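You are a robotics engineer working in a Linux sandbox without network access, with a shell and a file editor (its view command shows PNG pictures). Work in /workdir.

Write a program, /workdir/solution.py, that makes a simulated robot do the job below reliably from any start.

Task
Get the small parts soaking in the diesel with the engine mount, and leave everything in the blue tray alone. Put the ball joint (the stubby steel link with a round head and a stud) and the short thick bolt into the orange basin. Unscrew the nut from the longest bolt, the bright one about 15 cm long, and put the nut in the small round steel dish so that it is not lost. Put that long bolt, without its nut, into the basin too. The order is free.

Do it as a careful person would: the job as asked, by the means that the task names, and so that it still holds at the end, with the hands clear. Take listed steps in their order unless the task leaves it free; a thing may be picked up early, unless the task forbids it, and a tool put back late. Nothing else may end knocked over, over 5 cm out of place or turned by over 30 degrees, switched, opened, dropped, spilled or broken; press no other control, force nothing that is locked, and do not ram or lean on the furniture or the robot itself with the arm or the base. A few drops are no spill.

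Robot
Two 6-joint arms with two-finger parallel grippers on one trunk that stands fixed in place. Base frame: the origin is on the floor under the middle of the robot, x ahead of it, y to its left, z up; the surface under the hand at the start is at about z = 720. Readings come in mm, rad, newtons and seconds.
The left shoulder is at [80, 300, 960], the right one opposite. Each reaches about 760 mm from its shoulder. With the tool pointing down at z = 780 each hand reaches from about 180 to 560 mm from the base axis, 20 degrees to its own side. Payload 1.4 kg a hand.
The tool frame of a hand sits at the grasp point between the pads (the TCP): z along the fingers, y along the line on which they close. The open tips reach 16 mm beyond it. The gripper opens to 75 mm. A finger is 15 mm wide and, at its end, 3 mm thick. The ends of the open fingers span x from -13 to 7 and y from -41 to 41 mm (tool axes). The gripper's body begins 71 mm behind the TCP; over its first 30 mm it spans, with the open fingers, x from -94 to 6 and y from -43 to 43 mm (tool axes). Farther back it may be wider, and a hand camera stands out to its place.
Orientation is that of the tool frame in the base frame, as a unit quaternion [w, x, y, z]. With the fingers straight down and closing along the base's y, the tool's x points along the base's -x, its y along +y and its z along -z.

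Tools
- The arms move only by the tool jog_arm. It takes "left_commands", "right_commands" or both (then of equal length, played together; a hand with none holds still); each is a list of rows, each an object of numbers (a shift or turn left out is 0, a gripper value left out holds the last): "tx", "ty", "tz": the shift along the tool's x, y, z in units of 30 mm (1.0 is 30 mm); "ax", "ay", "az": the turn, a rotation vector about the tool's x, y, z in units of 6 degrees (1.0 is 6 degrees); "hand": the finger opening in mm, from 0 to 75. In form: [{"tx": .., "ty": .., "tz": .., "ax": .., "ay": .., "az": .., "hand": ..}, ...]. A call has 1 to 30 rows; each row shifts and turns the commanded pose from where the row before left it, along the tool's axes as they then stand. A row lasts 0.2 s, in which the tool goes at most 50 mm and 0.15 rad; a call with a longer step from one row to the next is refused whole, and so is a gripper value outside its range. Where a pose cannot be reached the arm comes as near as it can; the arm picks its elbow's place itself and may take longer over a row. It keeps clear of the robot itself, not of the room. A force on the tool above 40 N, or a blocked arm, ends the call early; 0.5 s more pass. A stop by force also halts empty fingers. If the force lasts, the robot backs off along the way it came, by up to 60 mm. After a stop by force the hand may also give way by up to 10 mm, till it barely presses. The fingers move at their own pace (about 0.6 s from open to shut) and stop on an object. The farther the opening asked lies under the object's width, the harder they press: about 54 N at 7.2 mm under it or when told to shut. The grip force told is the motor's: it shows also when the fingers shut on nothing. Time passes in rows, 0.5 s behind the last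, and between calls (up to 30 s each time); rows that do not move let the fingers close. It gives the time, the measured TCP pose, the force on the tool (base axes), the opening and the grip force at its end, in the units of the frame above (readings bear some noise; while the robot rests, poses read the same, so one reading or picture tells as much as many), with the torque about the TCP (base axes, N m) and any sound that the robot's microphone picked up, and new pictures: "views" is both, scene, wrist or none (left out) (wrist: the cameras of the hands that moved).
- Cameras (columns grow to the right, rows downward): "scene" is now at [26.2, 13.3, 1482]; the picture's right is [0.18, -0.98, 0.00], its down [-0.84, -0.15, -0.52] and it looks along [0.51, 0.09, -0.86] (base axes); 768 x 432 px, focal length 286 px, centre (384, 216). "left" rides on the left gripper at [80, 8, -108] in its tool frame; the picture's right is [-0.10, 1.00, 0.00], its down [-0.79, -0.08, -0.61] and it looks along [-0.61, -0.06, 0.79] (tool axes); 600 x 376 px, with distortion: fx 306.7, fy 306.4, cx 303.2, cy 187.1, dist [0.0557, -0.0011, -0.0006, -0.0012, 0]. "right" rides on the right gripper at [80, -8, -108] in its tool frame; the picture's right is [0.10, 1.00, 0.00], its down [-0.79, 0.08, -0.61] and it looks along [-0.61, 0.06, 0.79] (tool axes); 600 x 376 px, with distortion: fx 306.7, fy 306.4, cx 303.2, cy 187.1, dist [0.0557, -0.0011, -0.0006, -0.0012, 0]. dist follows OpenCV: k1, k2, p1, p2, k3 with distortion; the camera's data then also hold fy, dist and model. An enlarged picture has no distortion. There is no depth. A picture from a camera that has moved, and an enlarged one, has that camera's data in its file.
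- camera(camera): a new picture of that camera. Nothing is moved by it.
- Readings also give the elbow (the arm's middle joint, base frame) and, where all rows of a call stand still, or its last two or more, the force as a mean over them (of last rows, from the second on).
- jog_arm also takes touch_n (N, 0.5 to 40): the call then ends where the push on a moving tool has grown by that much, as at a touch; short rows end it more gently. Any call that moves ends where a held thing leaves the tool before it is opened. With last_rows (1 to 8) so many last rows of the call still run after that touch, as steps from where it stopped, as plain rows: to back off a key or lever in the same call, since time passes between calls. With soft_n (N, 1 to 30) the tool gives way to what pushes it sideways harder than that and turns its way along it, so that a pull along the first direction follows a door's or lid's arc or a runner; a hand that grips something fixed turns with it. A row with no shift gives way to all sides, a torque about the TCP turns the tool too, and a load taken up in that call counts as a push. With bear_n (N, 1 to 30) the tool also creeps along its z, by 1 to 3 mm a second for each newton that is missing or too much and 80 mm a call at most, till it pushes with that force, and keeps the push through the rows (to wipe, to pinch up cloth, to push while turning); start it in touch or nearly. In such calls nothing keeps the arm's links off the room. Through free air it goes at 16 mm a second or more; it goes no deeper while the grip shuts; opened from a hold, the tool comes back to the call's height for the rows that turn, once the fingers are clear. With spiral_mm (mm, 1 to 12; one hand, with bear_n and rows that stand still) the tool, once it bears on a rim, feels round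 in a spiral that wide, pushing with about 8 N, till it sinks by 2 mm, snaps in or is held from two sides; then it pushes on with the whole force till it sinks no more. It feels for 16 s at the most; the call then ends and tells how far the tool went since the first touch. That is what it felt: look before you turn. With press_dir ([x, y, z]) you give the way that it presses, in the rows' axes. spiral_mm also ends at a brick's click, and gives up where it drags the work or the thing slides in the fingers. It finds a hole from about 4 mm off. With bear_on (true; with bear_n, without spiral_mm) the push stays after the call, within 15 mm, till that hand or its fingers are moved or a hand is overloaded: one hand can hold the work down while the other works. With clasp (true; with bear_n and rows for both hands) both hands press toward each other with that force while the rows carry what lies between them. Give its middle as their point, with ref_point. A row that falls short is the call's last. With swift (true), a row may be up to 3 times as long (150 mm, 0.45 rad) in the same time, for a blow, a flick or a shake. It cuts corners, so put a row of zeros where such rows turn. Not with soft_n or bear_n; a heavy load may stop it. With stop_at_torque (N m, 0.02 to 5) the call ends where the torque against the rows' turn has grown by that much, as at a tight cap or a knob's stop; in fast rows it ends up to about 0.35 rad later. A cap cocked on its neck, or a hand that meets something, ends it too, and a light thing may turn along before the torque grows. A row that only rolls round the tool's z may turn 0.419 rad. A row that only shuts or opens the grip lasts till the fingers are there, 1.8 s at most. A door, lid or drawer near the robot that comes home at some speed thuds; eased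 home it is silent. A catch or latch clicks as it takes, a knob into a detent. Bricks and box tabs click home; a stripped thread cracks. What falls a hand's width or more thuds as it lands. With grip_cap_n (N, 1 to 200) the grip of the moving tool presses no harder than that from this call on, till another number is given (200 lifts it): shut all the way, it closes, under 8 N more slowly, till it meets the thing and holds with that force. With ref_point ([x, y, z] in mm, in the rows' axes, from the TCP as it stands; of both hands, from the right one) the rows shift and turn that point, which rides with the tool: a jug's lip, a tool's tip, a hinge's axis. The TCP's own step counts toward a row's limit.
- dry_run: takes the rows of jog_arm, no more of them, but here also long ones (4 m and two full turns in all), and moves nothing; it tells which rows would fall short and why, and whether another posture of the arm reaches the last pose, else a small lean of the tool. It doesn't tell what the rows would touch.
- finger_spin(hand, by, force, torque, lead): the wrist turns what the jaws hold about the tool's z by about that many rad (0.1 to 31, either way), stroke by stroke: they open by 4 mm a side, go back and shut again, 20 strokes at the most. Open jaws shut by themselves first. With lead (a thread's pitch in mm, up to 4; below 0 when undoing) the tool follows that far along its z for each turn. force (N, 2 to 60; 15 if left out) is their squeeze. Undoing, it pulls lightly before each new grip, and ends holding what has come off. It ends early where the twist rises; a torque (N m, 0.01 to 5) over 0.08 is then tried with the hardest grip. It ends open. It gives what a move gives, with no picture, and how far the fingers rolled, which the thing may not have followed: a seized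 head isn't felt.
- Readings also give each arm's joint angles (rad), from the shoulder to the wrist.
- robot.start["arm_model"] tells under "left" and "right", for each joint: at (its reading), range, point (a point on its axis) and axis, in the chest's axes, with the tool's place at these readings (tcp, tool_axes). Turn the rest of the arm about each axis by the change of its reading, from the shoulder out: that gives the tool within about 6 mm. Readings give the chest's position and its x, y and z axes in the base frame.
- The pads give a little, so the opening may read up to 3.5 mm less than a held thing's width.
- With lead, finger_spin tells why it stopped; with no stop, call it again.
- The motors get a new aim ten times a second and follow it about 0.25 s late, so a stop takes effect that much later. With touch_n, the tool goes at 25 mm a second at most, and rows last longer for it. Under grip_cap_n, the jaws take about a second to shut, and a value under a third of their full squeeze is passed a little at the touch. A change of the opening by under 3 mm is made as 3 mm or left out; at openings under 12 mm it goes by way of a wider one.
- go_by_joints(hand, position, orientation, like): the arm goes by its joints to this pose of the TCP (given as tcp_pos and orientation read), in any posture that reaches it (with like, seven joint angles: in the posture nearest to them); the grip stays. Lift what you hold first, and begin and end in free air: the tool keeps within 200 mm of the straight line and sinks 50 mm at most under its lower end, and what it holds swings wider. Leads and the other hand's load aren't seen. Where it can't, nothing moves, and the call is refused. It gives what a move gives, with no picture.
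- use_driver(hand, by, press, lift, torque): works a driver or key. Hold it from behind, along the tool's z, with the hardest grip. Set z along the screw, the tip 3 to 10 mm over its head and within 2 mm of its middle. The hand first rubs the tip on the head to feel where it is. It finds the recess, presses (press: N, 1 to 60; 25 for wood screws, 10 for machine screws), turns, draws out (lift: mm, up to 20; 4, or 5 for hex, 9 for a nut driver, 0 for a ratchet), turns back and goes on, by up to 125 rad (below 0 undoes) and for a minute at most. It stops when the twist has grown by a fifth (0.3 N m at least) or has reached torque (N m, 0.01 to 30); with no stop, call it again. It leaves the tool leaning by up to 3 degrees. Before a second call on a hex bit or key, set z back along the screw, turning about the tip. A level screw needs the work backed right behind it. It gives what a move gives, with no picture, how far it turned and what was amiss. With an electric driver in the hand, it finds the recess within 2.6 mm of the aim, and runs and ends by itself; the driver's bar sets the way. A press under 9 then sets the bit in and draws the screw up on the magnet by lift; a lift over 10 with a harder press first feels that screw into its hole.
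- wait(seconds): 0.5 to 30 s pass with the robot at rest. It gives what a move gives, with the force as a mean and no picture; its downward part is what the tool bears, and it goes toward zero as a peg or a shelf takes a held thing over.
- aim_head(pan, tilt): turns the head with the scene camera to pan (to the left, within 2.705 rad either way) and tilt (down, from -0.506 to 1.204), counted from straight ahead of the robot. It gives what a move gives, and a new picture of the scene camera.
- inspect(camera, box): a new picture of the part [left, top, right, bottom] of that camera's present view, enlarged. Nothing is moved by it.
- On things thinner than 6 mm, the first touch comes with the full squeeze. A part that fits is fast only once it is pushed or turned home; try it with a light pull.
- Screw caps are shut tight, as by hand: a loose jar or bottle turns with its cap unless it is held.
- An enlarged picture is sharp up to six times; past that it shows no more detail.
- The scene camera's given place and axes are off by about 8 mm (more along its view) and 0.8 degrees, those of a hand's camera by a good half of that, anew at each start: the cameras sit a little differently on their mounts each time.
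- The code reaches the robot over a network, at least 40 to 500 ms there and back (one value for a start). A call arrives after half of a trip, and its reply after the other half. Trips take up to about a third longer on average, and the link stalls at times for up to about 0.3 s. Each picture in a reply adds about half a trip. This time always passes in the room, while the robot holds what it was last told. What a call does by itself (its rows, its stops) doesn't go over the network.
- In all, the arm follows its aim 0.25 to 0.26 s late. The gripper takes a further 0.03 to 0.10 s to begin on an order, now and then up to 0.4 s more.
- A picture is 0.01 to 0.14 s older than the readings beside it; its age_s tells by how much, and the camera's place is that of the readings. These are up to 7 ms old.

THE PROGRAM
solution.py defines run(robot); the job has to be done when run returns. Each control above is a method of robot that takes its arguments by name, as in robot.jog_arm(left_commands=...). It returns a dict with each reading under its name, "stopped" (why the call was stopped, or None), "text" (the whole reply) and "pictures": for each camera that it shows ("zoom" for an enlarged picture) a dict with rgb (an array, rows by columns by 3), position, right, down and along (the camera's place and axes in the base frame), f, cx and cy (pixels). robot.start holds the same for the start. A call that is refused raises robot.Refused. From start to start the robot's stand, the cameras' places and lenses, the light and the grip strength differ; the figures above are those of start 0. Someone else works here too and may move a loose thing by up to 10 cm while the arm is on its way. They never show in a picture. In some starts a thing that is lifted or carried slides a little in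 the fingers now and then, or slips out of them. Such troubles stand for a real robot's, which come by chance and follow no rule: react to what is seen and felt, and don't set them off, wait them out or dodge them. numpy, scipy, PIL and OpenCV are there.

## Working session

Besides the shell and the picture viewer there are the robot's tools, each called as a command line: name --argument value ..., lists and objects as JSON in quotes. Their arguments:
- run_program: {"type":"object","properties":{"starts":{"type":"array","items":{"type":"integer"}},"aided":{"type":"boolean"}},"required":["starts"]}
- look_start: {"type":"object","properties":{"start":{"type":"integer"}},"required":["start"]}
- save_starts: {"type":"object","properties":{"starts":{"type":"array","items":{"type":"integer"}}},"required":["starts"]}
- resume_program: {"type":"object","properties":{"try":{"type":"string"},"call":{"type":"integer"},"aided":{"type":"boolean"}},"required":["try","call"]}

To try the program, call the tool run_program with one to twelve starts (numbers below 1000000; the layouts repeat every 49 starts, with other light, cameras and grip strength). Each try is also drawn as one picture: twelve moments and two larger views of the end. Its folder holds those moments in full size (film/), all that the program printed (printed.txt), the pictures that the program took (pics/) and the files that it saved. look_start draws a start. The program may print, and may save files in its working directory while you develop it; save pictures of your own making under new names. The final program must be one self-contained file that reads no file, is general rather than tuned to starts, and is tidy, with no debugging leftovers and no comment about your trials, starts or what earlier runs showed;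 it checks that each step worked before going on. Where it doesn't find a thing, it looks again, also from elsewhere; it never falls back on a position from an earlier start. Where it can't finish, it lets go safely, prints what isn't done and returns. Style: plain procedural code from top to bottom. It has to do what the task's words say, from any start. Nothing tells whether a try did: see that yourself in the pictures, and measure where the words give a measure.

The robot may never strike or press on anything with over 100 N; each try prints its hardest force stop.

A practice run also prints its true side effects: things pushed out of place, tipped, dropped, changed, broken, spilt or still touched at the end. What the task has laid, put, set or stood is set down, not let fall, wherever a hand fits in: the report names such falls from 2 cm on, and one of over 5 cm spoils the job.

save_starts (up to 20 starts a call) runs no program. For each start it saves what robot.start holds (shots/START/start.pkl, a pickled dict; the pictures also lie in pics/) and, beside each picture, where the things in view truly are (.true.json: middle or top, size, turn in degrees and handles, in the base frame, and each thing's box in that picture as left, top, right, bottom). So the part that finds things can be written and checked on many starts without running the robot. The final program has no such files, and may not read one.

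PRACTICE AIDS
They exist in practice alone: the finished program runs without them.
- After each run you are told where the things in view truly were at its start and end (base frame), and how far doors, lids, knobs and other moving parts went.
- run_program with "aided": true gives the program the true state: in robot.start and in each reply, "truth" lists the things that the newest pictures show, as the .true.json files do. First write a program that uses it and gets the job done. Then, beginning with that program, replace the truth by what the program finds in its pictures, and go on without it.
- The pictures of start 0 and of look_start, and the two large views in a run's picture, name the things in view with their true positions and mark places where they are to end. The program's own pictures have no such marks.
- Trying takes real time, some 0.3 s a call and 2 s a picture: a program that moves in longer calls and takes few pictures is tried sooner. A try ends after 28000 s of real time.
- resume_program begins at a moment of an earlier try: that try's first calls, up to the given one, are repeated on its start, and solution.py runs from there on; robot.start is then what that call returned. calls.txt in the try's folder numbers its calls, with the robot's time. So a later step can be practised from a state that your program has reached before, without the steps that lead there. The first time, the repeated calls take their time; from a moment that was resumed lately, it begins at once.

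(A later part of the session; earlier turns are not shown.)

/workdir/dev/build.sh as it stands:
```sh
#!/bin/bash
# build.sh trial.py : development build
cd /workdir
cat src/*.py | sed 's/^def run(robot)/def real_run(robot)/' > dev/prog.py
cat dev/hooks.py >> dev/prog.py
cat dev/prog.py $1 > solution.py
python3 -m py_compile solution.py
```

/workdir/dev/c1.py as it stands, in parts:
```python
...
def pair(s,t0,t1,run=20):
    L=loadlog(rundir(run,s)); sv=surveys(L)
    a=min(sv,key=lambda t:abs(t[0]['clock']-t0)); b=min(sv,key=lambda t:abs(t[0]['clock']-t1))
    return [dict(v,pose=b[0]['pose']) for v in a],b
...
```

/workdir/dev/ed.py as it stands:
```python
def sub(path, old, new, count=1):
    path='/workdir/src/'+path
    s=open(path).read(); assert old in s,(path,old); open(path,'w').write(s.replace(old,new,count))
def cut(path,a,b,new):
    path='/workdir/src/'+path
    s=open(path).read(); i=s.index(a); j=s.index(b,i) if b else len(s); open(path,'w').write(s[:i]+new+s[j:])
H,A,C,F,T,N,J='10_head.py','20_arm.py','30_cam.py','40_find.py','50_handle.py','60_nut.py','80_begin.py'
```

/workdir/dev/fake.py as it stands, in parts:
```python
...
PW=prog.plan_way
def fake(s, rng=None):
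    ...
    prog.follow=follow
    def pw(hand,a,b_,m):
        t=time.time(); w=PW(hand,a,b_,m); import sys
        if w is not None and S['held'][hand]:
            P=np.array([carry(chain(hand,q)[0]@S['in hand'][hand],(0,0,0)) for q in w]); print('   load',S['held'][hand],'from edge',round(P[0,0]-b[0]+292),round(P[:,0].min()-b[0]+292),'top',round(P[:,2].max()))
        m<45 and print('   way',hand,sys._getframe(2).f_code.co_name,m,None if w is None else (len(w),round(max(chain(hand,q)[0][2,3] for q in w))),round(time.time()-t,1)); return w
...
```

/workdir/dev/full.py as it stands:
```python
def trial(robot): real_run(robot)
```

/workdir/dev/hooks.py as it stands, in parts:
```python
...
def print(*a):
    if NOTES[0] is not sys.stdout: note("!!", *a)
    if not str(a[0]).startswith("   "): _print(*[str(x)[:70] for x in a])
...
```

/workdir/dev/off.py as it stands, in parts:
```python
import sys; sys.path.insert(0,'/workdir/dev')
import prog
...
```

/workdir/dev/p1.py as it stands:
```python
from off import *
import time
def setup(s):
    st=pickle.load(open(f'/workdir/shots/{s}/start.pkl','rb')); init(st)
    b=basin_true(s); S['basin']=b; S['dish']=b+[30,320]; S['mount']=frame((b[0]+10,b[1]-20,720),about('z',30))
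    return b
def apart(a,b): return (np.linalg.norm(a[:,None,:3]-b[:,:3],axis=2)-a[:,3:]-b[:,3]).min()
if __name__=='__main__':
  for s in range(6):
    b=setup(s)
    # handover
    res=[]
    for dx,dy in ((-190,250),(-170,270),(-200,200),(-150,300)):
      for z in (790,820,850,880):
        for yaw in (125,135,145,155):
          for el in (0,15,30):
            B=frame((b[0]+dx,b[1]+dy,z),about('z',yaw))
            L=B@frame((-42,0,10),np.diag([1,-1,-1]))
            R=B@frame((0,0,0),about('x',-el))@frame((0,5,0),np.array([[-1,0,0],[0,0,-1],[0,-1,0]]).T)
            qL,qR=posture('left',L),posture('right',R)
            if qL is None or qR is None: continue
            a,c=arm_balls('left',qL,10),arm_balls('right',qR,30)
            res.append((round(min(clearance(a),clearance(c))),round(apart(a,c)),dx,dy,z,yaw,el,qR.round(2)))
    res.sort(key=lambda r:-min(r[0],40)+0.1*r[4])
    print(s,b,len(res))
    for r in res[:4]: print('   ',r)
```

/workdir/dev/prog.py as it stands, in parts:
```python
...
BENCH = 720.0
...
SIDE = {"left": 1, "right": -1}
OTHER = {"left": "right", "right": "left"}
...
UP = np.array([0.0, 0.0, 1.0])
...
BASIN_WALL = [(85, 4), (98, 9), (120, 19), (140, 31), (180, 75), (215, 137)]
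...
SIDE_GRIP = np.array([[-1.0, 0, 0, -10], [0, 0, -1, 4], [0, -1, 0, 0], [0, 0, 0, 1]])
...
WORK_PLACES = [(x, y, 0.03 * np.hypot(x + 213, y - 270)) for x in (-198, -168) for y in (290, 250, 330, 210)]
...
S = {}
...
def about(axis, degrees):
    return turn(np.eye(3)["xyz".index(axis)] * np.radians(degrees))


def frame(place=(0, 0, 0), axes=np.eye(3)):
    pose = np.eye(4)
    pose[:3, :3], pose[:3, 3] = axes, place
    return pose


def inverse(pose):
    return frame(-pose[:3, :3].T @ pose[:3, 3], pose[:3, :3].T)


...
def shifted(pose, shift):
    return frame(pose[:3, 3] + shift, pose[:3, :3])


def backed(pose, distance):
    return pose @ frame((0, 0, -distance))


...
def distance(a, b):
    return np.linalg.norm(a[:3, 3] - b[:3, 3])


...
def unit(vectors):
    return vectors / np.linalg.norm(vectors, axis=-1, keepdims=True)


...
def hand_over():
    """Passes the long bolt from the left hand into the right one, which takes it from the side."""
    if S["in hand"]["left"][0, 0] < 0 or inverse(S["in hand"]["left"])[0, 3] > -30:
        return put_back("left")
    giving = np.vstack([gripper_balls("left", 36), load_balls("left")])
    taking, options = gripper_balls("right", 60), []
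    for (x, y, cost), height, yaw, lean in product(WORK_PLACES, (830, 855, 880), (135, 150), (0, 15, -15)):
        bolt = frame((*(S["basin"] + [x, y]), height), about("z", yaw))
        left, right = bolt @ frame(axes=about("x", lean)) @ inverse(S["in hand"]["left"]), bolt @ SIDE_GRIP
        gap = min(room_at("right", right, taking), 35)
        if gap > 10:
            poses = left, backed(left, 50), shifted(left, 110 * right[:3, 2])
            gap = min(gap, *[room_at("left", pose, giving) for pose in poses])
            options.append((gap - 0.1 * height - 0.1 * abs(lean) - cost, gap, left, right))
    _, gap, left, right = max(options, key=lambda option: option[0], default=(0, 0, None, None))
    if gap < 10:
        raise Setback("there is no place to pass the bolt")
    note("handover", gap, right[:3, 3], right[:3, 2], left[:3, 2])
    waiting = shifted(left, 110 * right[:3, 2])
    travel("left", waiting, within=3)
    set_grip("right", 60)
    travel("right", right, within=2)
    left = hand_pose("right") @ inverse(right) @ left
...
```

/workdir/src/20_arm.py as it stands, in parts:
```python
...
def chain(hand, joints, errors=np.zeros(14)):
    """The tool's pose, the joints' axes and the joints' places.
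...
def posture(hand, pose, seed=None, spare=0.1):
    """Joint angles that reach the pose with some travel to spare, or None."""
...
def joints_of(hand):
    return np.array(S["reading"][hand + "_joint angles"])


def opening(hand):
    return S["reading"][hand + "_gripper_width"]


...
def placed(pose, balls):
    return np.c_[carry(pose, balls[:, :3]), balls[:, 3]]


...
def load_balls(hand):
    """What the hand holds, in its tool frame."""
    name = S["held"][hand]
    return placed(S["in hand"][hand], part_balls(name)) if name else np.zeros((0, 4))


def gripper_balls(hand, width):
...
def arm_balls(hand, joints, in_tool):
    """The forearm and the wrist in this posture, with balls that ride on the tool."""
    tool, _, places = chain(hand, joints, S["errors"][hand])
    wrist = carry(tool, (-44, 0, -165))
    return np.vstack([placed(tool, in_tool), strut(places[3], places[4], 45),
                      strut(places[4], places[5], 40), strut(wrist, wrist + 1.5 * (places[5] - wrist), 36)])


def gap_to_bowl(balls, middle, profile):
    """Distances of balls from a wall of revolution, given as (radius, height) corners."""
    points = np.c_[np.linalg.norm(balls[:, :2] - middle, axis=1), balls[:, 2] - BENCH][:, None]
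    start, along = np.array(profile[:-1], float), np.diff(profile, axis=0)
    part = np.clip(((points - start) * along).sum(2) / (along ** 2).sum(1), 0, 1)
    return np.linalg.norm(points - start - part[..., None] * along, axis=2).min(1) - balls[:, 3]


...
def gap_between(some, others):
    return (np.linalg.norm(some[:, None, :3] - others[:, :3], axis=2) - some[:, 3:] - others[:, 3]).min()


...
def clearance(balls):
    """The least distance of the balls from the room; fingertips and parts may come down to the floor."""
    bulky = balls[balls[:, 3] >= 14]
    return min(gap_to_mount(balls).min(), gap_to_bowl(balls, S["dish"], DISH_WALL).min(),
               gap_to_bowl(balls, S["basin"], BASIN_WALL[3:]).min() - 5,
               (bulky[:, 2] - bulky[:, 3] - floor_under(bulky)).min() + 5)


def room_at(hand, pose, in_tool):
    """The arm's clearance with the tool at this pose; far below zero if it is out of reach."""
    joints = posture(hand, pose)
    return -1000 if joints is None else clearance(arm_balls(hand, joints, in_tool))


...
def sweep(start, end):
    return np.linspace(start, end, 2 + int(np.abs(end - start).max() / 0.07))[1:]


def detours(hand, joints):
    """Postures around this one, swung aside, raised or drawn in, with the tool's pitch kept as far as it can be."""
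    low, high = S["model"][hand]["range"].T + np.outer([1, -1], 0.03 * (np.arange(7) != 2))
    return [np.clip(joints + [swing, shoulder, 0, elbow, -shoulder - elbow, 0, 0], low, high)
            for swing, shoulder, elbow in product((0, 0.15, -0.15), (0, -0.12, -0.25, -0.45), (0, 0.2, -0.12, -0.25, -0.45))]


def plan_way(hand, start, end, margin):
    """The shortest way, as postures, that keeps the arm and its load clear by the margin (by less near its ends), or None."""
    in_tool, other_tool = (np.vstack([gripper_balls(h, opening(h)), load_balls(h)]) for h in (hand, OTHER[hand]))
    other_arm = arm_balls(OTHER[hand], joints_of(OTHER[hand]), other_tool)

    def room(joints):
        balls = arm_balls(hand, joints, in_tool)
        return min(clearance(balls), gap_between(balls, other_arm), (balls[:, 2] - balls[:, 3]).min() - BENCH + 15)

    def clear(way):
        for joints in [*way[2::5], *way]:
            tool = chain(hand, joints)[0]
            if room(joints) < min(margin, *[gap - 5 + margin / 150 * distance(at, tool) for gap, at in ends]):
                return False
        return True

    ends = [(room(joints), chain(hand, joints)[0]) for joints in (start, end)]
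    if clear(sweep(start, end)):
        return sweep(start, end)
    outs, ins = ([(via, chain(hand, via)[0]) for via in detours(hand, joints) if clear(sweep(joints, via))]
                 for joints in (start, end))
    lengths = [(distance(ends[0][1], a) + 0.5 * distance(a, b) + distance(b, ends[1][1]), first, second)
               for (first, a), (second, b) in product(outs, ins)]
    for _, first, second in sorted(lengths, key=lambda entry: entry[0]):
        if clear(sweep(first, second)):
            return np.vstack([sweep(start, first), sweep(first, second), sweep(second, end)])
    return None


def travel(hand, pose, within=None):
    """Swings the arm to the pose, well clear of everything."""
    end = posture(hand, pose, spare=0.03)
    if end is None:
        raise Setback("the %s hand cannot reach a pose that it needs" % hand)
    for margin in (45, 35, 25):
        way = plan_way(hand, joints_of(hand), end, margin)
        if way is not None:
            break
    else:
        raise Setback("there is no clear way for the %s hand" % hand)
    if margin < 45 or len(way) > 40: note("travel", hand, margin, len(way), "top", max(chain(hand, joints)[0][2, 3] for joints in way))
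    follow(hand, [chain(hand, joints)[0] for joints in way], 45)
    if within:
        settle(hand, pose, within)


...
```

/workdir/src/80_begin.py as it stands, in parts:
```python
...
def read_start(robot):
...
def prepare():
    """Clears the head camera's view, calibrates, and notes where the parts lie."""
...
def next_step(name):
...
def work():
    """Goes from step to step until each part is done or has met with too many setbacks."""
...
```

```bash
cd /workdir; for s in 0 2 3 5 6 8 9 10 11 12 13; do echo "== $s: $(awk '/gripped long bolt/{f=1} /unscrew at/{f=0} f' runs/020_start$s/notes.txt | grep "truth longest\|handover\|passed" | sed 's/ *truth longest bolt//; s/\.0//g' | cut -c1-48 | tr '\n' ' ')"; done
```

```text
== 0: [150] [376, 172, 740] -90 [151] handover 35 [395.24 220.1  830.  ] [0.71 0 [151] [467, 309, 827] -135 [177] [358, 254, 897] -131 [180] [352, 250, 898] -131 [183] passed 8.4 [ 36.58 -19.35 -69.14] [183] [352, 251, 895] -131 
== 2: [170] [377, 219, 740] -89 [172] handover 35 [395.24 269.1  830.  ] [0.71 0 [172] [469, 355, 826] -134 [177] [468, 358, 827] -134 [178] [466, 358, 826] -134 [179] [464, 358, 827] -134 [196] [388, 282, 831] -134 [204] passed 8.5 [-1.73  0.46 -3.53] [204] [389, 281, 828] -134 
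== 3: [180] [479, 219, 737] -90 [182] handover 35 [497.24 269.1  830.  ] [0.71 0 [182] [565, 353, 814] -134 [187] [560, 354, 813] -135 [188] [568, 354, 826] -135 [189] [566, 354, 826] -135 [214] [493, 281, 829] -134 [217] [493, 279, 830] -134 [221] passed 8.4 [-0.1  -0.17 -3.65] [221] [493, 279, 828] -134 
== 5: [176] [426, 219, 736] -90 [178] handover 35 [446.24 270.1  830.  ] [0.71 0 [178] [521, 355, 826] -135 [184] [520, 356, 828] -135 [203] [441, 282, 821] -135 [206] [443, 281, 828] -135 [210] passed 8.4 [-1.54 -05  0.96] 
== 6: [165] [377, 173, 738] -89 [166] handover 35 [396.24 220.1  830.  ] [0.71 0 [166] [468, 308, 824] -134 [174] [470, 308, 829] -134 [195] [354, 252, 902] -130 [199] [349, 253, 901] -129 [203] passed 8.2 [ 41.41 -21.96 -72.32] 
== 8: [172] [375, 222, 740] -90 [173] handover 35 [396.24 270.1  830.  ] [0.71 0 [173] [468, 356, 826] -135 [178] [469, 357, 828] -135 [197] [355, 293, 892] -132 [200] [350, 292, 894] -131 [206] passed 8.5 [ 39.31 -112 -66.45] 
== 9: [159] [481, 220, 737] -90 [160] handover 35 [497.24 270.1  830.  ] [0.71 0 [160] [570, 354, 817] -135 [166] [568, 357, 824] -135 [168] [570, 357, 828] -135 [170] [570, 357, 830] -135 [199] [496, 284, 833] -135 [202] [493, 283, 831] -134 [203] [493, 281, 830] -134 [206] passed 8.6 [-0.27 -0.33 -1.78] 
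== 10: [154] [428, 170, 737] -90 [155] handover 35 [446.24 220.1  830.  ] [0.71 0 [155] [520, 302, 824] -135 [163] [522, 304, 826] -136 [182] [443, 234, 821] -135 [185] [444, 230, 827] -135 [186] [444, 230, 829] -135 [190] passed 8.5 [-0.64 -0.54 -1.25] 
== 11: [160] [426, 219, 738] -90 [162] handover 35 [445.24 269.1  830.  ] [0.71 0 [162] [516, 355, 827] -135 [169] [518, 355, 829] -135 [186] [439, 283, 824] -135 [188] [439, 281, 829] -135 [192] passed 8.4 [ 0.31 -0.16 -0.19] 
== 12: [152] [374, 172, 737] -90 [154] handover 35 [395.24 220.1  830.  ] [0.71 0 [154] [464, 310, 822] -135 [159] [467, 308, 827] -135 [180] [354, 254, 900] -131 [183] [350, 255, 900] -131 [186] passed 8.5 [ 37.71 -22.8  -71.34] [186] [350, 255, 897] -131 
== 13: [162] [425, 272, 737] -90 [163] handover 35 [446.24 320.1  855.  ] [0.71 0 [163] [519, 409, 850] -135 [168] [517, 408, 850] -135 [186] [440, 332, 848] -135 [188] [440, 332, 851] -135 [192] passed 8.5 [ 12 -0.67  2.19] 
```

```bash
cd /workdir; cat > /tmp/e.py <<'E'
import sys; sys.path.insert(0,'/workdir/dev')
from ed import *
cut(A,'def plan_way(','def travel(','''def plan_way(hand, start, end, margin, retreat):
    """The shortest way, as postures, that keeps the arm and its load clear by the margin (by less near its ends), or None.

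    The load comes no nearer to the bench's edge than at the way's ends, but for the retreat.
    """
    in_tool, other_tool = (np.vstack([gripper_balls(h, opening(h)), load_balls(h)]) for h in (hand, OTHER[hand]))
    other_arm = arm_balls(OTHER[hand], joints_of(OTHER[hand]), other_tool)

    def room(joints):
        balls = arm_balls(hand, joints, in_tool)
        return min(clearance(balls), gap_between(balls, other_arm), (balls[:, 2] - balls[:, 3]).min() - BENCH + 15)

    def clear(way):
        for joints in [*way[2::5], *way]:
            tool = chain(hand, joints)[0]
            if S["held"][hand] and tool[0, 3] < min(at[0, 3] for _, at in ends) - retreat:
                return False
            if room(joints) < min(margin, *[gap - 5 + margin / 150 * distance(at, tool) for gap, at in ends]):
                return False
        return True

    ends = [(room(joints), chain(hand, joints)[0]) for joints in (start, end)]
    if clear(sweep(start, end)):
        return sweep(start, end)
    outs, ins = ([(via, chain(hand, via)[0]) for via in detours(hand, joints) if clear(sweep(joints, via))]
                 for joints in (start, end))
    lengths = [(distance(ends[0][1], a) + 0.5 * distance(a, b) + distance(b, ends[1][1]), first, second)
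               for (first, a), (second, b) in product(outs, ins)]
    for _, first, second in sorted(lengths, key=lambda entry: entry[0]):
        if clear(sweep(first, second)):
            return np.vstack([sweep(start, first), sweep(first, second), sweep(second, end)])
    return None


''')
sub(A,'''    for margin in (45, 35, 25):
        way = plan_way(hand, joints_of(hand), end, margin)''','''    for margin, retreat in (45, 8), (35, 8), (30, 25), (25, 200), (18, 200):
        way = plan_way(hand, joints_of(hand), end, margin, retreat)''')
cut(N,'''    taking, options = gripper_balls("right", 60), []''','''    _, gap, left, right = max(''','''    taking, options = gripper_balls("right", 60), []
    for (x, y, cost), height, yaw, lean in product(WORK_PLACES, (830, 855, 880), (135, 150), (0, 15, -15, -28)):
        bolt = frame((*(S["basin"] + [x, y]), height), about("z", yaw))
        left, right = bolt @ frame(axes=about("x", lean)) @ inverse(S["in hand"]["left"]), bolt @ SIDE_GRIP
        gap = min(room_at("right", right, taking), 40)
        if gap > 10 and gap_between(placed(left, gripper_balls("left", 36)), placed(right, taking)) > 4:
            poses = left, backed(left, 50), shifted(left, 110 * right[:3, 2])
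            gap = min(gap, *[room_at("left", pose, giving) for pose in poses])
            options.append((gap - 0.1 * height - 0.1 * abs(lean) - cost, gap, left, right))
''')
s=open('/workdir/dev/fake.py').read()
s=s.replace('def pw(hand,a,b_,m):','def pw(hand,a,b_,m,r):').replace('PW(hand,a,b_,m)','PW(hand,a,b_,m,r)')
open('/workdir/dev/fake.py','w').write(s)
E
python3 /tmp/e.py; dev/build.sh dev/full.py; (python3 dev/fake.py 0 1 2 > /tmp/f1 2>&1 &  python3 dev/fake.py 3 4 5 > /tmp/f2 2>&1; wait); cat /tmp/f1 /tmp/f2 | grep -v "^feel\|^[0-9]* \[\|at grasp\|above grasp\|gripped\|at release\|off after\|passed\|^release\|^grasp\|^travel"
```

```text
----- 0 [ 590. -100.]
handover 37.68 [396.24 220.1  830.  ] [0.71 0.71 0.  ] [ 0.  0. -1.]
   load long bolt from edge 79 79 top 834
unscrew at 32 [392. 190. 865.] [-0.12  0.12  0.98] 75
   load long bolt from edge 95 94 top 865
   load nut from edge 79 77 top 1013
   load bare bolt from edge 96 91 top 1016
   load short bolt from edge 36 36 top 1075
   load ball joint from edge 130 120 top 943
36.87123703956604
----- 1 [640.   0.]
handover 40 [446.24 320.1  880.  ] [0.71 0.71 0.  ] [ 0.18  0.18 -0.97]
   load long bolt from edge 79 79 top 883
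   way right hand_over 35 (37, 989) 3.0
unscrew at 32 [442. 290. 865.] [-0.12  0.12  0.98] 45
   load long bolt from edge 96 94 top 967
   load nut from edge 78 77 top 1014
   load bare bolt from edge 97 97 top 1037
   load short bolt from edge 38 38 top 1006
   load ball joint from edge 130 125 top 934
41.24431562423706
----- 2 [590. -50.]
handover 37.66 [396.24 270.1  830.  ] [0.71 0.71 0.  ] [ 0.  0. -1.]
   load long bolt from edge 79 79 top 834
   way right hand_over 35 (43, 1000) 2.1
unscrew at 32 [392. 240. 865.] [-0.12  0.12  0.98] 60
   load long bolt from edge 95 94 top 865
   load nut from edge 79 78 top 1013
   load bare bolt from edge 95 89 top 1036
   load short bolt from edge 37 37 top 1006
   way right put_in_basin 35 (32, 1014) 0.9
   load ball joint from edge 133 133 top 935
39.31046152114868
----- 3 [690. -50.]
handover 40 [496.24 270.1  880.  ] [0.71 0.71 0.  ] [ 0.33  0.33 -0.88]
   load long bolt from edge 84 84 top 880
   way right hand_over 35 None 5.1
   way right hand_over 30 None 6.7
   way right hand_over 25 (39, 1000) 3.0
unscrew at 32 [492. 240. 865.] [-0.24  0.24  0.94] 60
   load long bolt from edge 96 94 top 964
   load nut from edge 66 65 top 978
   load bare bolt from edge 97 97 top 1001
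   load short bolt from edge 36 36 top 957
   load ball joint from edge 131 131 top 971
52.732709884643555
----- 4 [ 640. -100.]
handover 40 [446.24 220.1  880.  ] [0.71 0.71 0.  ] [ 0.18  0.18 -0.97]
   load long bolt from edge 79 79 top 884
   way right hand_over 35 (45, 1064) 1.9
unscrew at 32 [442. 190. 865.] [-0.12  0.12  0.98] 75
   load long bolt from edge 100 94 top 947
   load nut from edge 83 83 top 983
   load bare bolt from edge 105 105 top 1085
   load short bolt from edge 36 35 top 983
   load ball joint from edge 130 125 top 924
47.462292194366455
----- 5 [640. -50.]
handover 40 [446.24 270.1  880.  ] [0.71 0.71 0.  ] [ 0.18  0.18 -0.97]
   load long bolt from edge 79 79 top 884
unscrew at 32 [442. 240. 865.] [-0.12  0.12  0.98] 60
   load long bolt from edge 98 94 top 957
   load nut from edge 78 76 top 1013
   load bare bolt from edge 96 87 top 1046
   load short bolt from edge 37 37 top 993
   load ball joint from edge 130 125 top 939
41.70108127593994
```

```bash
cd /workdir; cat > dev/g1.py <<'E'
from fake import *
import fake as F
s=int(sys.argv[1]); name=sys.argv[2]
out=[]
prog.note=lambda *a: out.append(a)
for r,a in [(100,a) for a in range(-105,106,15)]+[(70,a) for a in range(-90,91,30)]:
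    b,W=fake(s); prog.plan_way=PW
    W[name]=shifted(W[name],(r*np.cos(np.radians(a)),r*np.sin(np.radians(a)),0)); S['lying']=dict(W); del S['lying']['long bolt']; S['to do']=[name]
    if name=='ball joint': del S['lying']['short bolt']
    out.clear(); err=''; t=time.time()
    try:
        next_step(name); next_step(name)
    except Setback as e: err=str(e)
    g=[o for o in out if o[0]=='grasp']; rel=[o for o in out if o[0]=='release']
    print(r,a,'R',round(np.linalg.norm(W[name][:2,3]-b)),*([g[0][1],'merit %.0f gap %.0f'%(g[0][4],g[0][6]),g[0][8],g[0][10],'grip %.0f'%g[0][12][0]] if g else []),[o[2] for o in out if o[0]=='travel'],'rel z %.0f gap %.0f'%(rel[0][6][2],rel[0][4]) if rel else '',err,round(time.time()-t))
E
(python3 dev/g1.py 3 "short bolt" > /tmp/f1 2>&1 &  python3 dev/g1.py 0 "short bolt" > /tmp/f2 2>&1; wait); cat /tmp/f1; echo; cat /tmp/f2
```

```text
100 -105 R 384 right merit 20 gap 20 [ 0.  0. -1.] [0. 1. 0.] grip 3 [] rel z 742 gap 15  9
100 -90 R 369 right merit 19 gap 19 [ 0.  0. -1.] [0. 1. 0.] grip 3 [] rel z 742 gap 15  8
100 -75 R 349 right merit 9 gap 19 [ 0.2   0.05 -0.98] [-0.26  0.97  0.  ] grip 15 [45] rel z 742 gap 15  9
100 -60 R 326 right merit 14 gap 14 [ 0.  0. -1.] [0. 1. 0.] grip 3 [] rel z 742 gap 15  8
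100 -45 R 301 right merit 6 gap 9 [ 0.41  0.   -0.91] [0. 1. 0.] grip 8 [] rel z 741 gap 13  8
100 -30 R 275 right merit -2 gap 9 [ 0.51 -0.29 -0.81] [0.5  0.87 0.  ] grip 11 [] rel z 745 gap 15  6
100 -15 R 249 right merit -1 gap 16 [ 0.71  0.12 -0.7 ] [0.   0.98 0.17] grip 24 [] rel z 749 gap 15  5
100 0 R 227 right merit -3 gap 18 [ 0.25  0.43 -0.87] [0.43 0.75 0.5 ] grip 3 [45] rel z 740 gap 15  5
100 15 R 211 right merit -16 gap 14 [ 0.77  0.16 -0.61] [0.22 0.84 0.5 ] grip 26 [30] rel z 749 gap 15  6
100 30 R 204 right merit -23 gap 7 [ 0.77  0.16 -0.61] [0.22 0.84 0.5 ] grip 26 [18] rel z 749 gap 15  10
100 45 R 206 right merit -17 gap 4 [ 0.79  0.1  -0.61] [-0.25  0.95 -0.17] grip 26 [] rel z 749 gap 15 there is no clear way for the right hand 8
100 60 R 218 right merit -11 gap 4 [ 0.79  0.1  -0.61] [-0.25  0.95 -0.17] grip 16 [] rel z 749 gap 15 there is no clear way for the right hand 9
100 75 R 237 right merit 5 gap 20 [ 0.68  0.18 -0.71] [-0.26  0.97  0.  ] grip 23 [18] rel z 749 gap 15  14
100 90 R 261 right merit 13 gap 20 [ 0.71  0.   -0.71] [0. 1. 0.] grip 13 [30] rel z 745 gap 15  9
100 105 R 286 right merit 15 gap 20 [ 0.59  0.   -0.81] [0. 1. 0.] grip 11 [] rel z 745 gap 15  6
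70 -90 R 347 right merit 20 gap 20 [ 0.  0. -1.] [0. 1. 0.] grip 3 [] rel z 742 gap 15  6
70 -60 R 316 right merit 3 gap 20 [ 0.51 -0.29 -0.81] [0.5  0.87 0.  ] grip 21 [] rel z 745 gap 15  6
70 -30 R 280 right merit 13 gap 20 [ 0.71  0.   -0.71] [0. 1. 0.] grip 13 [] rel z 745 gap 15  5
70 0 R 248 right merit 4 gap 16 [ 0.61  0.35 -0.71] [-0.5   0.87  0.  ] grip 13 [35] rel z 745 gap 15  6
70 30 R 233 right merit -3 gap 16 [ 0.61  0.35 -0.71] [-0.5   0.87  0.  ] grip 23 [30] rel z 749 gap 15  7
70 60 R 242 right merit 5 gap 20 [ 0.68  0.18 -0.71] [-0.26  0.97  0.  ] grip 23 [30] rel z 749 gap 15  7
70 90 R 270 right merit 13 gap 20 [ 0.71  0.   -0.71] [0. 1. 0.] grip 13 [35] rel z 745 gap 15  6

100 -105 R 384 right merit 20 gap 20 [ 0.  0. -1.] [0. 1. 0.] grip 3 [] rel z 741 gap 15  8
100 -90 R 369 right merit 19 gap 19 [ 0.  0. -1.] [0. 1. 0.] grip 3 [] rel z 741 gap 15  8
100 -75 R 349 right merit 9 gap 19 [ 0.2   0.05 -0.98] [-0.26  0.97  0.  ] grip 15 [] rel z 739 gap 15  8
100 -60 R 326 right merit 14 gap 14 [ 0.  0. -1.] [0. 1. 0.] grip 3 [] rel z 741 gap 15  8
100 -45 R 301 right merit 6 gap 9 [ 0.41  0.   -0.91] [0. 1. 0.] grip 8 [] rel z 739 gap 15  5
100 -30 R 275 right merit -2 gap 9 [ 0.51 -0.29 -0.81] [0.5  0.87 0.  ] grip 11 [] rel z 744 gap 15  4
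100 -15 R 249 right merit -1 gap 16 [ 0.71  0.12 -0.7 ] [0.   0.98 0.17] grip 24 [] rel z 745 gap 15  5
100 0 R 227 right merit -3 gap 18 [ 0.25  0.43 -0.87] [0.43 0.75 0.5 ] grip 3 [45] rel z 740 gap 15  6
100 15 R 211 right merit -16 gap 14 [ 0.77  0.16 -0.61] [0.22 0.84 0.5 ] grip 26 [] rel z 745 gap 15 there is no clear way for the right hand 12
100 30 R 204 right merit -23 gap 7 [ 0.77  0.16 -0.61] [0.22 0.84 0.5 ] grip 26 [] rel z 745 gap 15 there is no clear way for the right hand 10
100 45 R 206 right merit -17 gap 4 [ 0.79  0.1  -0.61] [-0.25  0.95 -0.17] grip 26 [35] rel z 749 gap 15 there is no clear way for the right hand 16
100 60 R 218 right merit -11 gap 4 [ 0.79  0.1  -0.61] [-0.25  0.95 -0.17] grip 16 [35] rel z 749 gap 15 there is no clear way for the right hand 20
100 75 R 237 right merit 5 gap 20 [ 0.68  0.18 -0.71] [-0.26  0.97  0.  ] grip 23 [] rel z 745 gap 15 there is no clear way for the right hand 15
100 90 R 261 right merit 13 gap 20 [ 0.71  0.   -0.71] [0. 1. 0.] grip 13 [] rel z 745 gap 15 there is no clear way for the right hand 18
100 105 R 286 right merit 15 gap 20 [ 0.59  0.   -0.81] [0. 1. 0.] grip 11 [30] rel z 744 gap 15  11
70 -90 R 347 right merit 20 gap 20 [ 0.  0. -1.] [0. 1. 0.] grip 3 [] rel z 741 gap 15  8
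70 -60 R 316 right merit 3 gap 20 [ 0.51 -0.29 -0.81] [0.5  0.87 0.  ] grip 21 [] rel z 745 gap 15  6
70 -30 R 280 right merit 13 gap 20 [ 0.71  0.   -0.71] [0. 1. 0.] grip 13 [] rel z 745 gap 15  6
70 0 R 248 right merit 4 gap 16 [ 0.61  0.35 -0.71] [-0.5   0.87  0.  ] grip 13 [35] rel z 745 gap 15  4
70 30 R 233 right merit -3 gap 16 [ 0.61  0.35 -0.71] [-0.5   0.87  0.  ] grip 23 [] rel z 745 gap 15 there is no clear way for the right hand 8
70 60 R 242 right merit 3 gap 16 [ 0.61  0.35 -0.71] [-0.5   0.87  0.  ] grip 13 [] rel z 745 gap 15 there is no clear way for the right hand 8
70 90 R 270 right merit 12 gap 18 [ 0.59  0.   -0.81] [0. 1. 0.] grip 11 [18] rel z 744 gap 15  8
```

```bash
cd /workdir; cat > /tmp/e.py <<'E'
import sys; sys.path.insert(0,'/workdir/dev')
from ed import *
cut(A,'def detours(','def plan_way(','''def detours(hand, joints):
    """Postures around this one: swung aside, raised or drawn in, or with the tool shifted up and away from the basin."""
    low, high = S["model"][hand]["range"].T + np.outer([1, -1], 0.03 * (np.arange(7) != 2))
    tool = chain(hand, joints, S["errors"][hand])[0]
    outward, aside = np.r_[unit(tool[:2, 3] - S["basin"]), 0], np.array([0, SIDE[hand], 0])
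    shifts = [way + height * UP for way in (0, 45 * outward, 60 * aside, 130 * aside) for height in (30, 90, 170)]
    moved = [posture(hand, shifted(tool, shift), joints, spare=0.03) for shift in shifts]
    return [via for via in moved if via is not None] + [
        np.clip(joints + [swing, shoulder, 0, elbow, -shoulder - elbow, 0, 0], low, high)
        for swing, shoulder, elbow in product((0, 0.15, -0.15), (0, -0.12, -0.25, -0.45), (0, 0.2, -0.12, -0.25, -0.45))]


''')
E
python3 /tmp/e.py; dev/build.sh dev/full.py; sed -i "s/except Setback as e: err=str(e)/except Setback as e: err=str(e)+' '+str(S['held']['right'])/" dev/g1.py; sed -i 's/for r,a in .*/for r,a in [(100,a) for a in range(-15,106,15)]+[(70,a) for a in range(0,91,30)]:/' dev/g1.py
(python3 dev/g1.py 3 "short bolt" > /tmp/f1 2>&1 &  python3 dev/g1.py 0 "short bolt" > /tmp/f2 2>&1; wait); cat /tmp/f1; echo; cat /tmp/f2
```

```text
100 -15 R 249 right merit -1 gap 16 [ 0.71  0.12 -0.7 ] [0.   0.98 0.17] grip 24 [] rel z 749 gap 15  7
100 0 R 227 right merit -3 gap 18 [ 0.25  0.43 -0.87] [0.43 0.75 0.5 ] grip 3 [45] rel z 740 gap 15  9
100 15 R 211 right merit -16 gap 14 [ 0.77  0.16 -0.61] [0.22 0.84 0.5 ] grip 26 [] rel z 749 gap 15  6
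100 30 R 204 right merit -23 gap 7 [ 0.77  0.16 -0.61] [0.22 0.84 0.5 ] grip 26 [] rel z 749 gap 15  6
100 45 R 206 right merit -17 gap 4 [ 0.79  0.1  -0.61] [-0.25  0.95 -0.17] grip 26 [25] rel z 749 gap 15  12
100 60 R 218 right merit -11 gap 4 [ 0.79  0.1  -0.61] [-0.25  0.95 -0.17] grip 16 [18] rel z 749 gap 15  13
100 75 R 237 right merit 5 gap 20 [ 0.68  0.18 -0.71] [-0.26  0.97  0.  ] grip 23 [35] rel z 749 gap 15  7
100 90 R 261 right merit 13 gap 20 [ 0.71  0.   -0.71] [0. 1. 0.] grip 13 [45] rel z 745 gap 15  7
100 105 R 286 right merit 15 gap 20 [ 0.59  0.   -0.81] [0. 1. 0.] grip 11 [] rel z 745 gap 15  5
70 0 R 248 right merit 4 gap 16 [ 0.61  0.35 -0.71] [-0.5   0.87  0.  ] grip 13 [45] rel z 745 gap 15  6
70 30 R 233 right merit -3 gap 16 [ 0.61  0.35 -0.71] [-0.5   0.87  0.  ] grip 23 [45] rel z 749 gap 15  6
70 60 R 242 right merit 5 gap 20 [ 0.68  0.18 -0.71] [-0.26  0.97  0.  ] grip 23 [] rel z 749 gap 15  6
70 90 R 270 right merit 13 gap 20 [ 0.71  0.   -0.71] [0. 1. 0.] grip 13 [] rel z 745 gap 15  4

100 -15 R 249 right merit -1 gap 16 [ 0.71  0.12 -0.7 ] [0.   0.98 0.17] grip 24 [] rel z 745 gap 15  7
100 0 R 227 right merit -3 gap 18 [ 0.25  0.43 -0.87] [0.43 0.75 0.5 ] grip 3 [45] rel z 740 gap 15  8
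100 15 R 211 right merit -16 gap 14 [ 0.77  0.16 -0.61] [0.22 0.84 0.5 ] grip 26 [] rel z 745 gap 15  5
100 30 R 204 right merit -23 gap 7 [ 0.77  0.16 -0.61] [0.22 0.84 0.5 ] grip 26 [35] rel z 745 gap 15  5
100 45 R 206 right merit -17 gap 4 [ 0.79  0.1  -0.61] [-0.25  0.95 -0.17] grip 26 [18] rel z 749 gap 15  11
100 60 R 218 right merit -11 gap 4 [ 0.79  0.1  -0.61] [-0.25  0.95 -0.17] grip 16 [] rel z 749 gap 15 there is no clear way for the right hand short bolt 11
100 75 R 237 right merit 5 gap 20 [ 0.68  0.18 -0.71] [-0.26  0.97  0.  ] grip 23 [25] rel z 745 gap 15  9
100 90 R 261 right merit 13 gap 20 [ 0.71  0.   -0.71] [0. 1. 0.] grip 13 [30] rel z 745 gap 15  7
100 105 R 286 right merit 15 gap 20 [ 0.59  0.   -0.81] [0. 1. 0.] grip 11 [] rel z 744 gap 15  5
70 0 R 248 right merit 4 gap 16 [ 0.61  0.35 -0.71] [-0.5   0.87  0.  ] grip 13 [45] rel z 745 gap 15  5
70 30 R 233 right merit -3 gap 16 [ 0.61  0.35 -0.71] [-0.5   0.87  0.  ] grip 23 [45] rel z 745 gap 15  5
70 60 R 242 right merit 3 gap 16 [ 0.61  0.35 -0.71] [-0.5   0.87  0.  ] grip 13 [45] rel z 745 gap 15  5
70 90 R 270 right merit 12 gap 18 [ 0.59  0.   -0.81] [0. 1. 0.] grip 11 [35] rel z 744 gap 15  6
```

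```bash
cd /workdir; cat > dev/g2.py <<'E'
from fake import *
name='short bolt'; r,a=100,60
b,W=fake(0); prog.plan_way=PW
W[name]=shifted(W[name],(r*np.cos(np.radians(a)),r*np.sin(np.radians(a)),0)); S['lying']=dict(W); del S['lying']['long bolt']; S['to do']=[name]
next_step(name)
hand='right'; q=joints_of(hand); in_tool=np.vstack([gripper_balls(hand,8),load_balls(hand)])
def parts(q):
    balls=arm_balls(hand,q,in_tool); bulky=balls[balls[:,3]>=14]
    return np.round([gap_to_bowl(balls,S['basin'],BASIN_WALL[3:]).min()-5,(bulky[:,2]-bulky[:,3]-720).min()+5,(balls[:,2]-balls[:,3]).min()-720+15])
print(q,parts(q),S['model'][hand]['range'].T)
for v in detours(hand,q)[:16]: print(chain(hand,v)[0][:3,3]-chain(hand,q)[0][:3,3],v,[parts(x).min() for x in sweep(q,v)])
E
python3 dev/g2.py
```

```text
grasp right short bolt merit -11.41 gap 4.39 z [ 0.79  0.1  -0.61] y [-0.25  0.95 -0.17] grip [15.67 -1.72  9.75]
above grasp [-0.03 -0.   -0.  ] [0.5, -0.5, 0.3]
at grasp [-0.03 -0.   -0.  ] [0.5, -0.5, 0.3]
gripped short bolt 8.4 [-0.03 -0.   -0.  ] [0.5, -0.5, 0.3]
[ 0.52  0.52  0.    2.82 -1.08  1.88  0.03] [15. 23. 31.] [[-2.58 -1.54  0.    0.03 -1.54  0.03 -2.06]
 [ 3.02  2.06  0.    3.05  1.54  3.11  2.06]]
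[-0.01 -0.   30.02] [ 0.52  0.31  0.    2.82 -0.87  1.88  0.03] [np.float64(14.0), np.float64(14.0), np.float64(17.0), np.float64(17.0)]
[-0.02 -0.01 89.96] [ 0.52 -0.06  0.    2.76 -0.44  1.88  0.03] [np.float64(12.0), np.float64(12.0), np.float64(12.0), np.float64(10.0), np.float64(9.0), np.float64(6.0), np.float64(2.0), np.float64(-1.0), np.float64(-4.0), np.float64(-6.0)]
[ -0.01  -0.01 169.97] [ 0.52 -0.34  0.    2.57  0.03  1.88  0.03] [np.float64(10.0), np.float64(7.0), np.float64(5.0), np.float64(1.0), np.float64(-3.0), np.float64(-8.0), np.float64(-14.0), np.float64(-14.0), np.float64(-9.0), np.float64(-10.0), np.float64(-6.0), np.float64(2.0), np.float64(12.0), np.float64(22.0), np.float64(32.0), np.float64(44.0)]
[-42.14 -15.78  30.  ] [ 0.56  0.23  0.    3.   -0.96  1.91  0.05] [np.float64(23.0), np.float64(32.0), np.float64(41.0), np.float64(48.0), np.float64(53.0)]
[-42.14 -15.78  90.  ] [ 0.56 -0.27  0.    2.92 -0.38  1.91  0.05] [np.float64(15.0), np.float64(19.0), np.float64(22.0), np.float64(24.0), np.float64(26.0), np.float64(25.0), np.float64(25.0), np.float64(26.0), np.float64(27.0), np.float64(28.0), np.float64(30.0), np.float64(33.0)]
[-42.14 -15.78 170.  ] [ 0.56 -0.57  0.    2.68  0.16  1.91  0.05] [np.float64(12.0), np.float64(11.0), np.float64(11.0), np.float64(9.0), np.float64(8.0), np.float64(3.0), np.float64(-1.0), np.float64(-5.0), np.float64(-8.0), np.float64(-11.0), np.float64(-13.0), np.float64(-8.0), np.float64(2.0), np.float64(13.0), np.float64(24.0), np.float64(35.0), np.float64(46.0), np.float64(57.0)]
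[ -0. -60.  30.] [ 0.25  0.28  0.    2.92 -0.98  1.67 -0.14] [np.float64(16.0), np.float64(20.0), np.float64(28.0), np.float64(37.0)]
[ -0. -60.  90.] [ 0.25 -0.15  0.    2.85 -0.47  1.67 -0.14] [np.float64(12.0), np.float64(13.0), np.float64(14.0), np.float64(15.0), np.float64(16.0), np.float64(18.0), np.float64(17.0), np.float64(17.0), np.float64(18.0), np.float64(19.0)]
[ -0. -60. 170.] [ 0.25 -0.46  0.    2.64  0.04  1.67 -0.14] [np.float64(9.0), np.float64(8.0), np.float64(5.0), np.float64(2.0), np.float64(-0.0), np.float64(-4.0), np.float64(-9.0), np.float64(-13.0), np.float64(-12.0), np.float64(-14.0), np.float64(-10.0), np.float64(1.0), np.float64(12.0), np.float64(24.0), np.float64(37.0), np.float64(49.0)]
[  -0. -130.   30.] [-0.11  0.27  0.    2.94 -0.98  1.38 -0.36] [np.float64(14.0), np.float64(15.0), np.float64(18.0), np.float64(24.0), np.float64(31.0), np.float64(40.0), np.float64(47.0), np.float64(50.0), np.float64(53.0)]
[  -0. -130.   90.] [-0.11 -0.18  0.    2.87 -0.45  1.38 -0.36] [np.float64(11.0), np.float64(12.0), np.float64(15.0), np.float64(18.0), np.float64(23.0), np.float64(30.0), np.float64(38.0), np.float64(43.0), np.float64(48.0), np.float64(54.0), np.float64(61.0)]
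[  -0.01 -130.    170.  ] [-0.11 -0.48  0.    2.65  0.07  1.38 -0.36] [np.float64(9.0), np.float64(6.0), np.float64(4.0), np.float64(2.0), np.float64(2.0), np.float64(3.0), np.float64(5.0), np.float64(4.0), np.float64(3.0), np.float64(3.0), np.float64(5.0), np.float64(13.0), np.float64(24.0), np.float64(37.0), np.float64(51.0), np.float64(64.0), np.float64(78.0)]
[0. 0. 0.] [ 0.52  0.52  0.    2.82 -1.08  1.88  0.03] [np.float64(15.0)]
[-43.66 -24.97   2.73] [ 0.52  0.52  0.    3.02 -1.28  1.88  0.03] [np.float64(22.0), np.float64(23.0), np.float64(25.0)]
[26.11 14.93  3.2 ] [ 0.52  0.52  0.    2.7  -0.96  1.88  0.03] [np.float64(0.0), np.float64(-14.0)]
[53.8  30.77 10.69] [ 0.52  0.52  0.    2.57 -0.83  1.88  0.03] [np.float64(-0.0), np.float64(-15.0), np.float64(-18.0), np.float64(-17.0)]
```

```bash
cd /workdir; cat > /tmp/e.py <<'E'
import sys; sys.path.insert(0,'/workdir/dev')
from ed import *
cut(A,'''    ends = [(room(joints), chain(hand, joints)[0]) for joints in (start, end)]''','def travel(','''    def branches(way):
        longer = [np.vstack([way, sweep(way[-1], via)]) for via in detours(hand, way[-1])]
        return [branch for branch in longer if clear(branch[len(way):])]

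    def ways_out(joints):
        ways = branches([joints])
        if ways and room(joints) < margin:
            ways += branches(max(ways, key=lambda way: min(room(way[-1]), margin) - 0.1 * len(way)))
        tracks = [np.array([chain(hand, joints)[0][:3, 3] for joints in way]) for way in ways]
        return [(np.linalg.norm(np.diff(track, axis=0), axis=1).sum(), track[-1], way) for track, way in zip(tracks, ways)]

    ends = [(room(joints), chain(hand, joints)[0]) for joints in (start, end)]
    if clear(sweep(start, end)):
        return sweep(start, end)
    pairs = [(out + 0.5 * np.linalg.norm(a - b) + back, first, last)
             for (out, a, first), (back, b, last) in product(ways_out(start), ways_out(end))]
    for _, first, last in sorted(pairs, key=lambda pair: pair[0]):
        if clear(sweep(first[-1], last[-1])):
            return np.vstack([first[1:], sweep(first[-1], last[-1]), last[-2::-1]])
    return None


''')
E
python3 /tmp/e.py; dev/build.sh dev/full.py
(python3 dev/g1.py 3 "short bolt" > /tmp/f1 2>&1 &  python3 dev/g1.py 0 "short bolt" > /tmp/f2 2>&1; wait); cat /tmp/f1; echo; cat /tmp/f2;  (python3 dev/fake.py 0 1 2 > /tmp/f1 2>&1 &  python3 dev/fake.py 3 4 5 > /tmp/f2 2>&1; wait); cat /tmp/f1 /tmp/f2 | grep -v "^feel\|^[0-9]* \[\|at grasp\|above grasp\|gripped\|at release\|off after\|passed\|^release\|^grasp\|^travel\|^unscrew\|^handover"
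```

```text
100 -15 R 249 right merit -1 gap 16 [ 0.71  0.12 -0.7 ] [0.   0.98 0.17] grip 24 [] rel z 749 gap 15  11
100 0 R 227 right merit -3 gap 18 [ 0.25  0.43 -0.87] [0.43 0.75 0.5 ] grip 3 [45] rel z 740 gap 15  11
100 15 R 211 right merit -16 gap 14 [ 0.77  0.16 -0.61] [0.22 0.84 0.5 ] grip 26 [] rel z 749 gap 15  7
100 30 R 204 right merit -23 gap 7 [ 0.77  0.16 -0.61] [0.22 0.84 0.5 ] grip 26 [] rel z 749 gap 15  6
100 45 R 206 right merit -17 gap 4 [ 0.79  0.1  -0.61] [-0.25  0.95 -0.17] grip 26 [45] rel z 749 gap 15  6
100 60 R 218 right merit -11 gap 4 [ 0.79  0.1  -0.61] [-0.25  0.95 -0.17] grip 16 [45] rel z 749 gap 15  5
100 75 R 237 right merit 5 gap 20 [ 0.68  0.18 -0.71] [-0.26  0.97  0.  ] grip 23 [] rel z 749 gap 15  6
100 90 R 261 right merit 13 gap 20 [ 0.71  0.   -0.71] [0. 1. 0.] grip 13 [] rel z 745 gap 15  5
100 105 R 286 right merit 15 gap 20 [ 0.59  0.   -0.81] [0. 1. 0.] grip 11 [] rel z 745 gap 15  6
70 0 R 248 right merit 4 gap 16 [ 0.61  0.35 -0.71] [-0.5   0.87  0.  ] grip 13 [45] rel z 745 gap 15  6
70 30 R 233 right merit -3 gap 16 [ 0.61  0.35 -0.71] [-0.5   0.87  0.  ] grip 23 [] rel z 749 gap 15  6
70 60 R 242 right merit 5 gap 20 [ 0.68  0.18 -0.71] [-0.26  0.97  0.  ] grip 23 [] rel z 749 gap 15  5
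70 90 R 270 right merit 13 gap 20 [ 0.71  0.   -0.71] [0. 1. 0.] grip 13 [] rel z 745 gap 15  5

100 -15 R 249 right merit -1 gap 16 [ 0.71  0.12 -0.7 ] [0.   0.98 0.17] grip 24 [45] rel z 745 gap 15  11
100 0 R 227 right merit -3 gap 18 [ 0.25  0.43 -0.87] [0.43 0.75 0.5 ] grip 3 [45] rel z 740 gap 15  11
100 15 R 211 right merit -16 gap 14 [ 0.77  0.16 -0.61] [0.22 0.84 0.5 ] grip 26 [] rel z 745 gap 15  12
100 30 R 204 right merit -23 gap 7 [ 0.77  0.16 -0.61] [0.22 0.84 0.5 ] grip 26 [] rel z 745 gap 15  12
100 45 R 206 right merit -17 gap 4 [ 0.79  0.1  -0.61] [-0.25  0.95 -0.17] grip 26 [45] rel z 749 gap 15  10
100 60 R 218 right merit -11 gap 4 [ 0.79  0.1  -0.61] [-0.25  0.95 -0.17] grip 16 [45] rel z 749 gap 15  11
100 75 R 237 right merit 5 gap 20 [ 0.68  0.18 -0.71] [-0.26  0.97  0.  ] grip 23 [45] rel z 745 gap 15  11
100 90 R 261 right merit 13 gap 20 [ 0.71  0.   -0.71] [0. 1. 0.] grip 13 [] rel z 745 gap 15  10
100 105 R 286 right merit 15 gap 20 [ 0.59  0.   -0.81] [0. 1. 0.] grip 11 [] rel z 744 gap 15  9
70 0 R 248 right merit 4 gap 16 [ 0.61  0.35 -0.71] [-0.5   0.87  0.  ] grip 13 [45] rel z 745 gap 15  8
70 30 R 233 right merit -3 gap 16 [ 0.61  0.35 -0.71] [-0.5   0.87  0.  ] grip 23 [45] rel z 745 gap 15  8
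70 60 R 242 right merit 3 gap 16 [ 0.61  0.35 -0.71] [-0.5   0.87  0.  ] grip 13 [45] rel z 745 gap 15  8
70 90 R 270 right merit 12 gap 18 [ 0.59  0.   -0.81] [0. 1. 0.] grip 11 [] rel z 744 gap 15  7
----- 0 [ 590. -100.]
   load long bolt from edge 79 79 top 834
   load long bolt from edge 95 94 top 865
   load nut from edge 80 79 top 1013
   load bare bolt from edge 97 94 top 1035
   load short bolt from edge 32 28 top 920
   load ball joint from edge 130 120 top 943
44.5918071269989
----- 1 [640.   0.]
   load long bolt from edge 79 79 top 883
   load long bolt from edge 97 94 top 951
   load nut from edge 80 79 top 1013
   load bare bolt from edge 96 94 top 1035
   load short bolt from edge 34 31 top 946
   load ball joint from edge 130 125 top 934
45.77660274505615
----- 2 [590. -50.]
   load long bolt from edge 79 79 top 834
   load long bolt from edge 95 94 top 865
   load nut from edge 80 79 top 1013
   load bare bolt from edge 97 94 top 1035
   load short bolt from edge 35 35 top 925
   load ball joint from edge 131 127 top 929
59.08599042892456
----- 3 [690. -50.]
   load long bolt from edge 79 79 top 880
   way right hand_over 35 None 6.9
   way right hand_over 30 (43, 1000) 2.8
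   load long bolt from edge 96 94 top 964
   load nut from edge 66 65 top 978
   load bare bolt from edge 97 94 top 1035
   load short bolt from edge 30 26 top 925
   load ball joint from edge 131 127 top 927
74.48761177062988
----- 4 [ 640. -100.]
   load long bolt from edge 79 79 top 884
   load long bolt from edge 100 94 top 947
   load nut from edge 80 79 top 1013
   load bare bolt from edge 94 94 top 1055
   load short bolt from edge 36 35 top 983
   load ball joint from edge 130 125 top 924
33.152652978897095
----- 5 [640. -50.]
   load long bolt from edge 79 79 top 884
   load long bolt from edge 94 94 top 966
   load nut from edge 81 81 top 983
   load bare bolt from edge 97 94 top 1035
   load short bolt from edge 34 33 top 943
   load ball joint from edge 131 127 top 929
46.63608241081238
```

```bash
cd /workdir; cat > dev/t8.py <<'E'
def trial(robot):
    read_start(robot)
    S["to do"] = ["short bolt", "ball joint"]
    prepare()
    work()
    print("left", S["to do"])
E
dev/build.sh dev/t8.py
```

```text
(no output)
```

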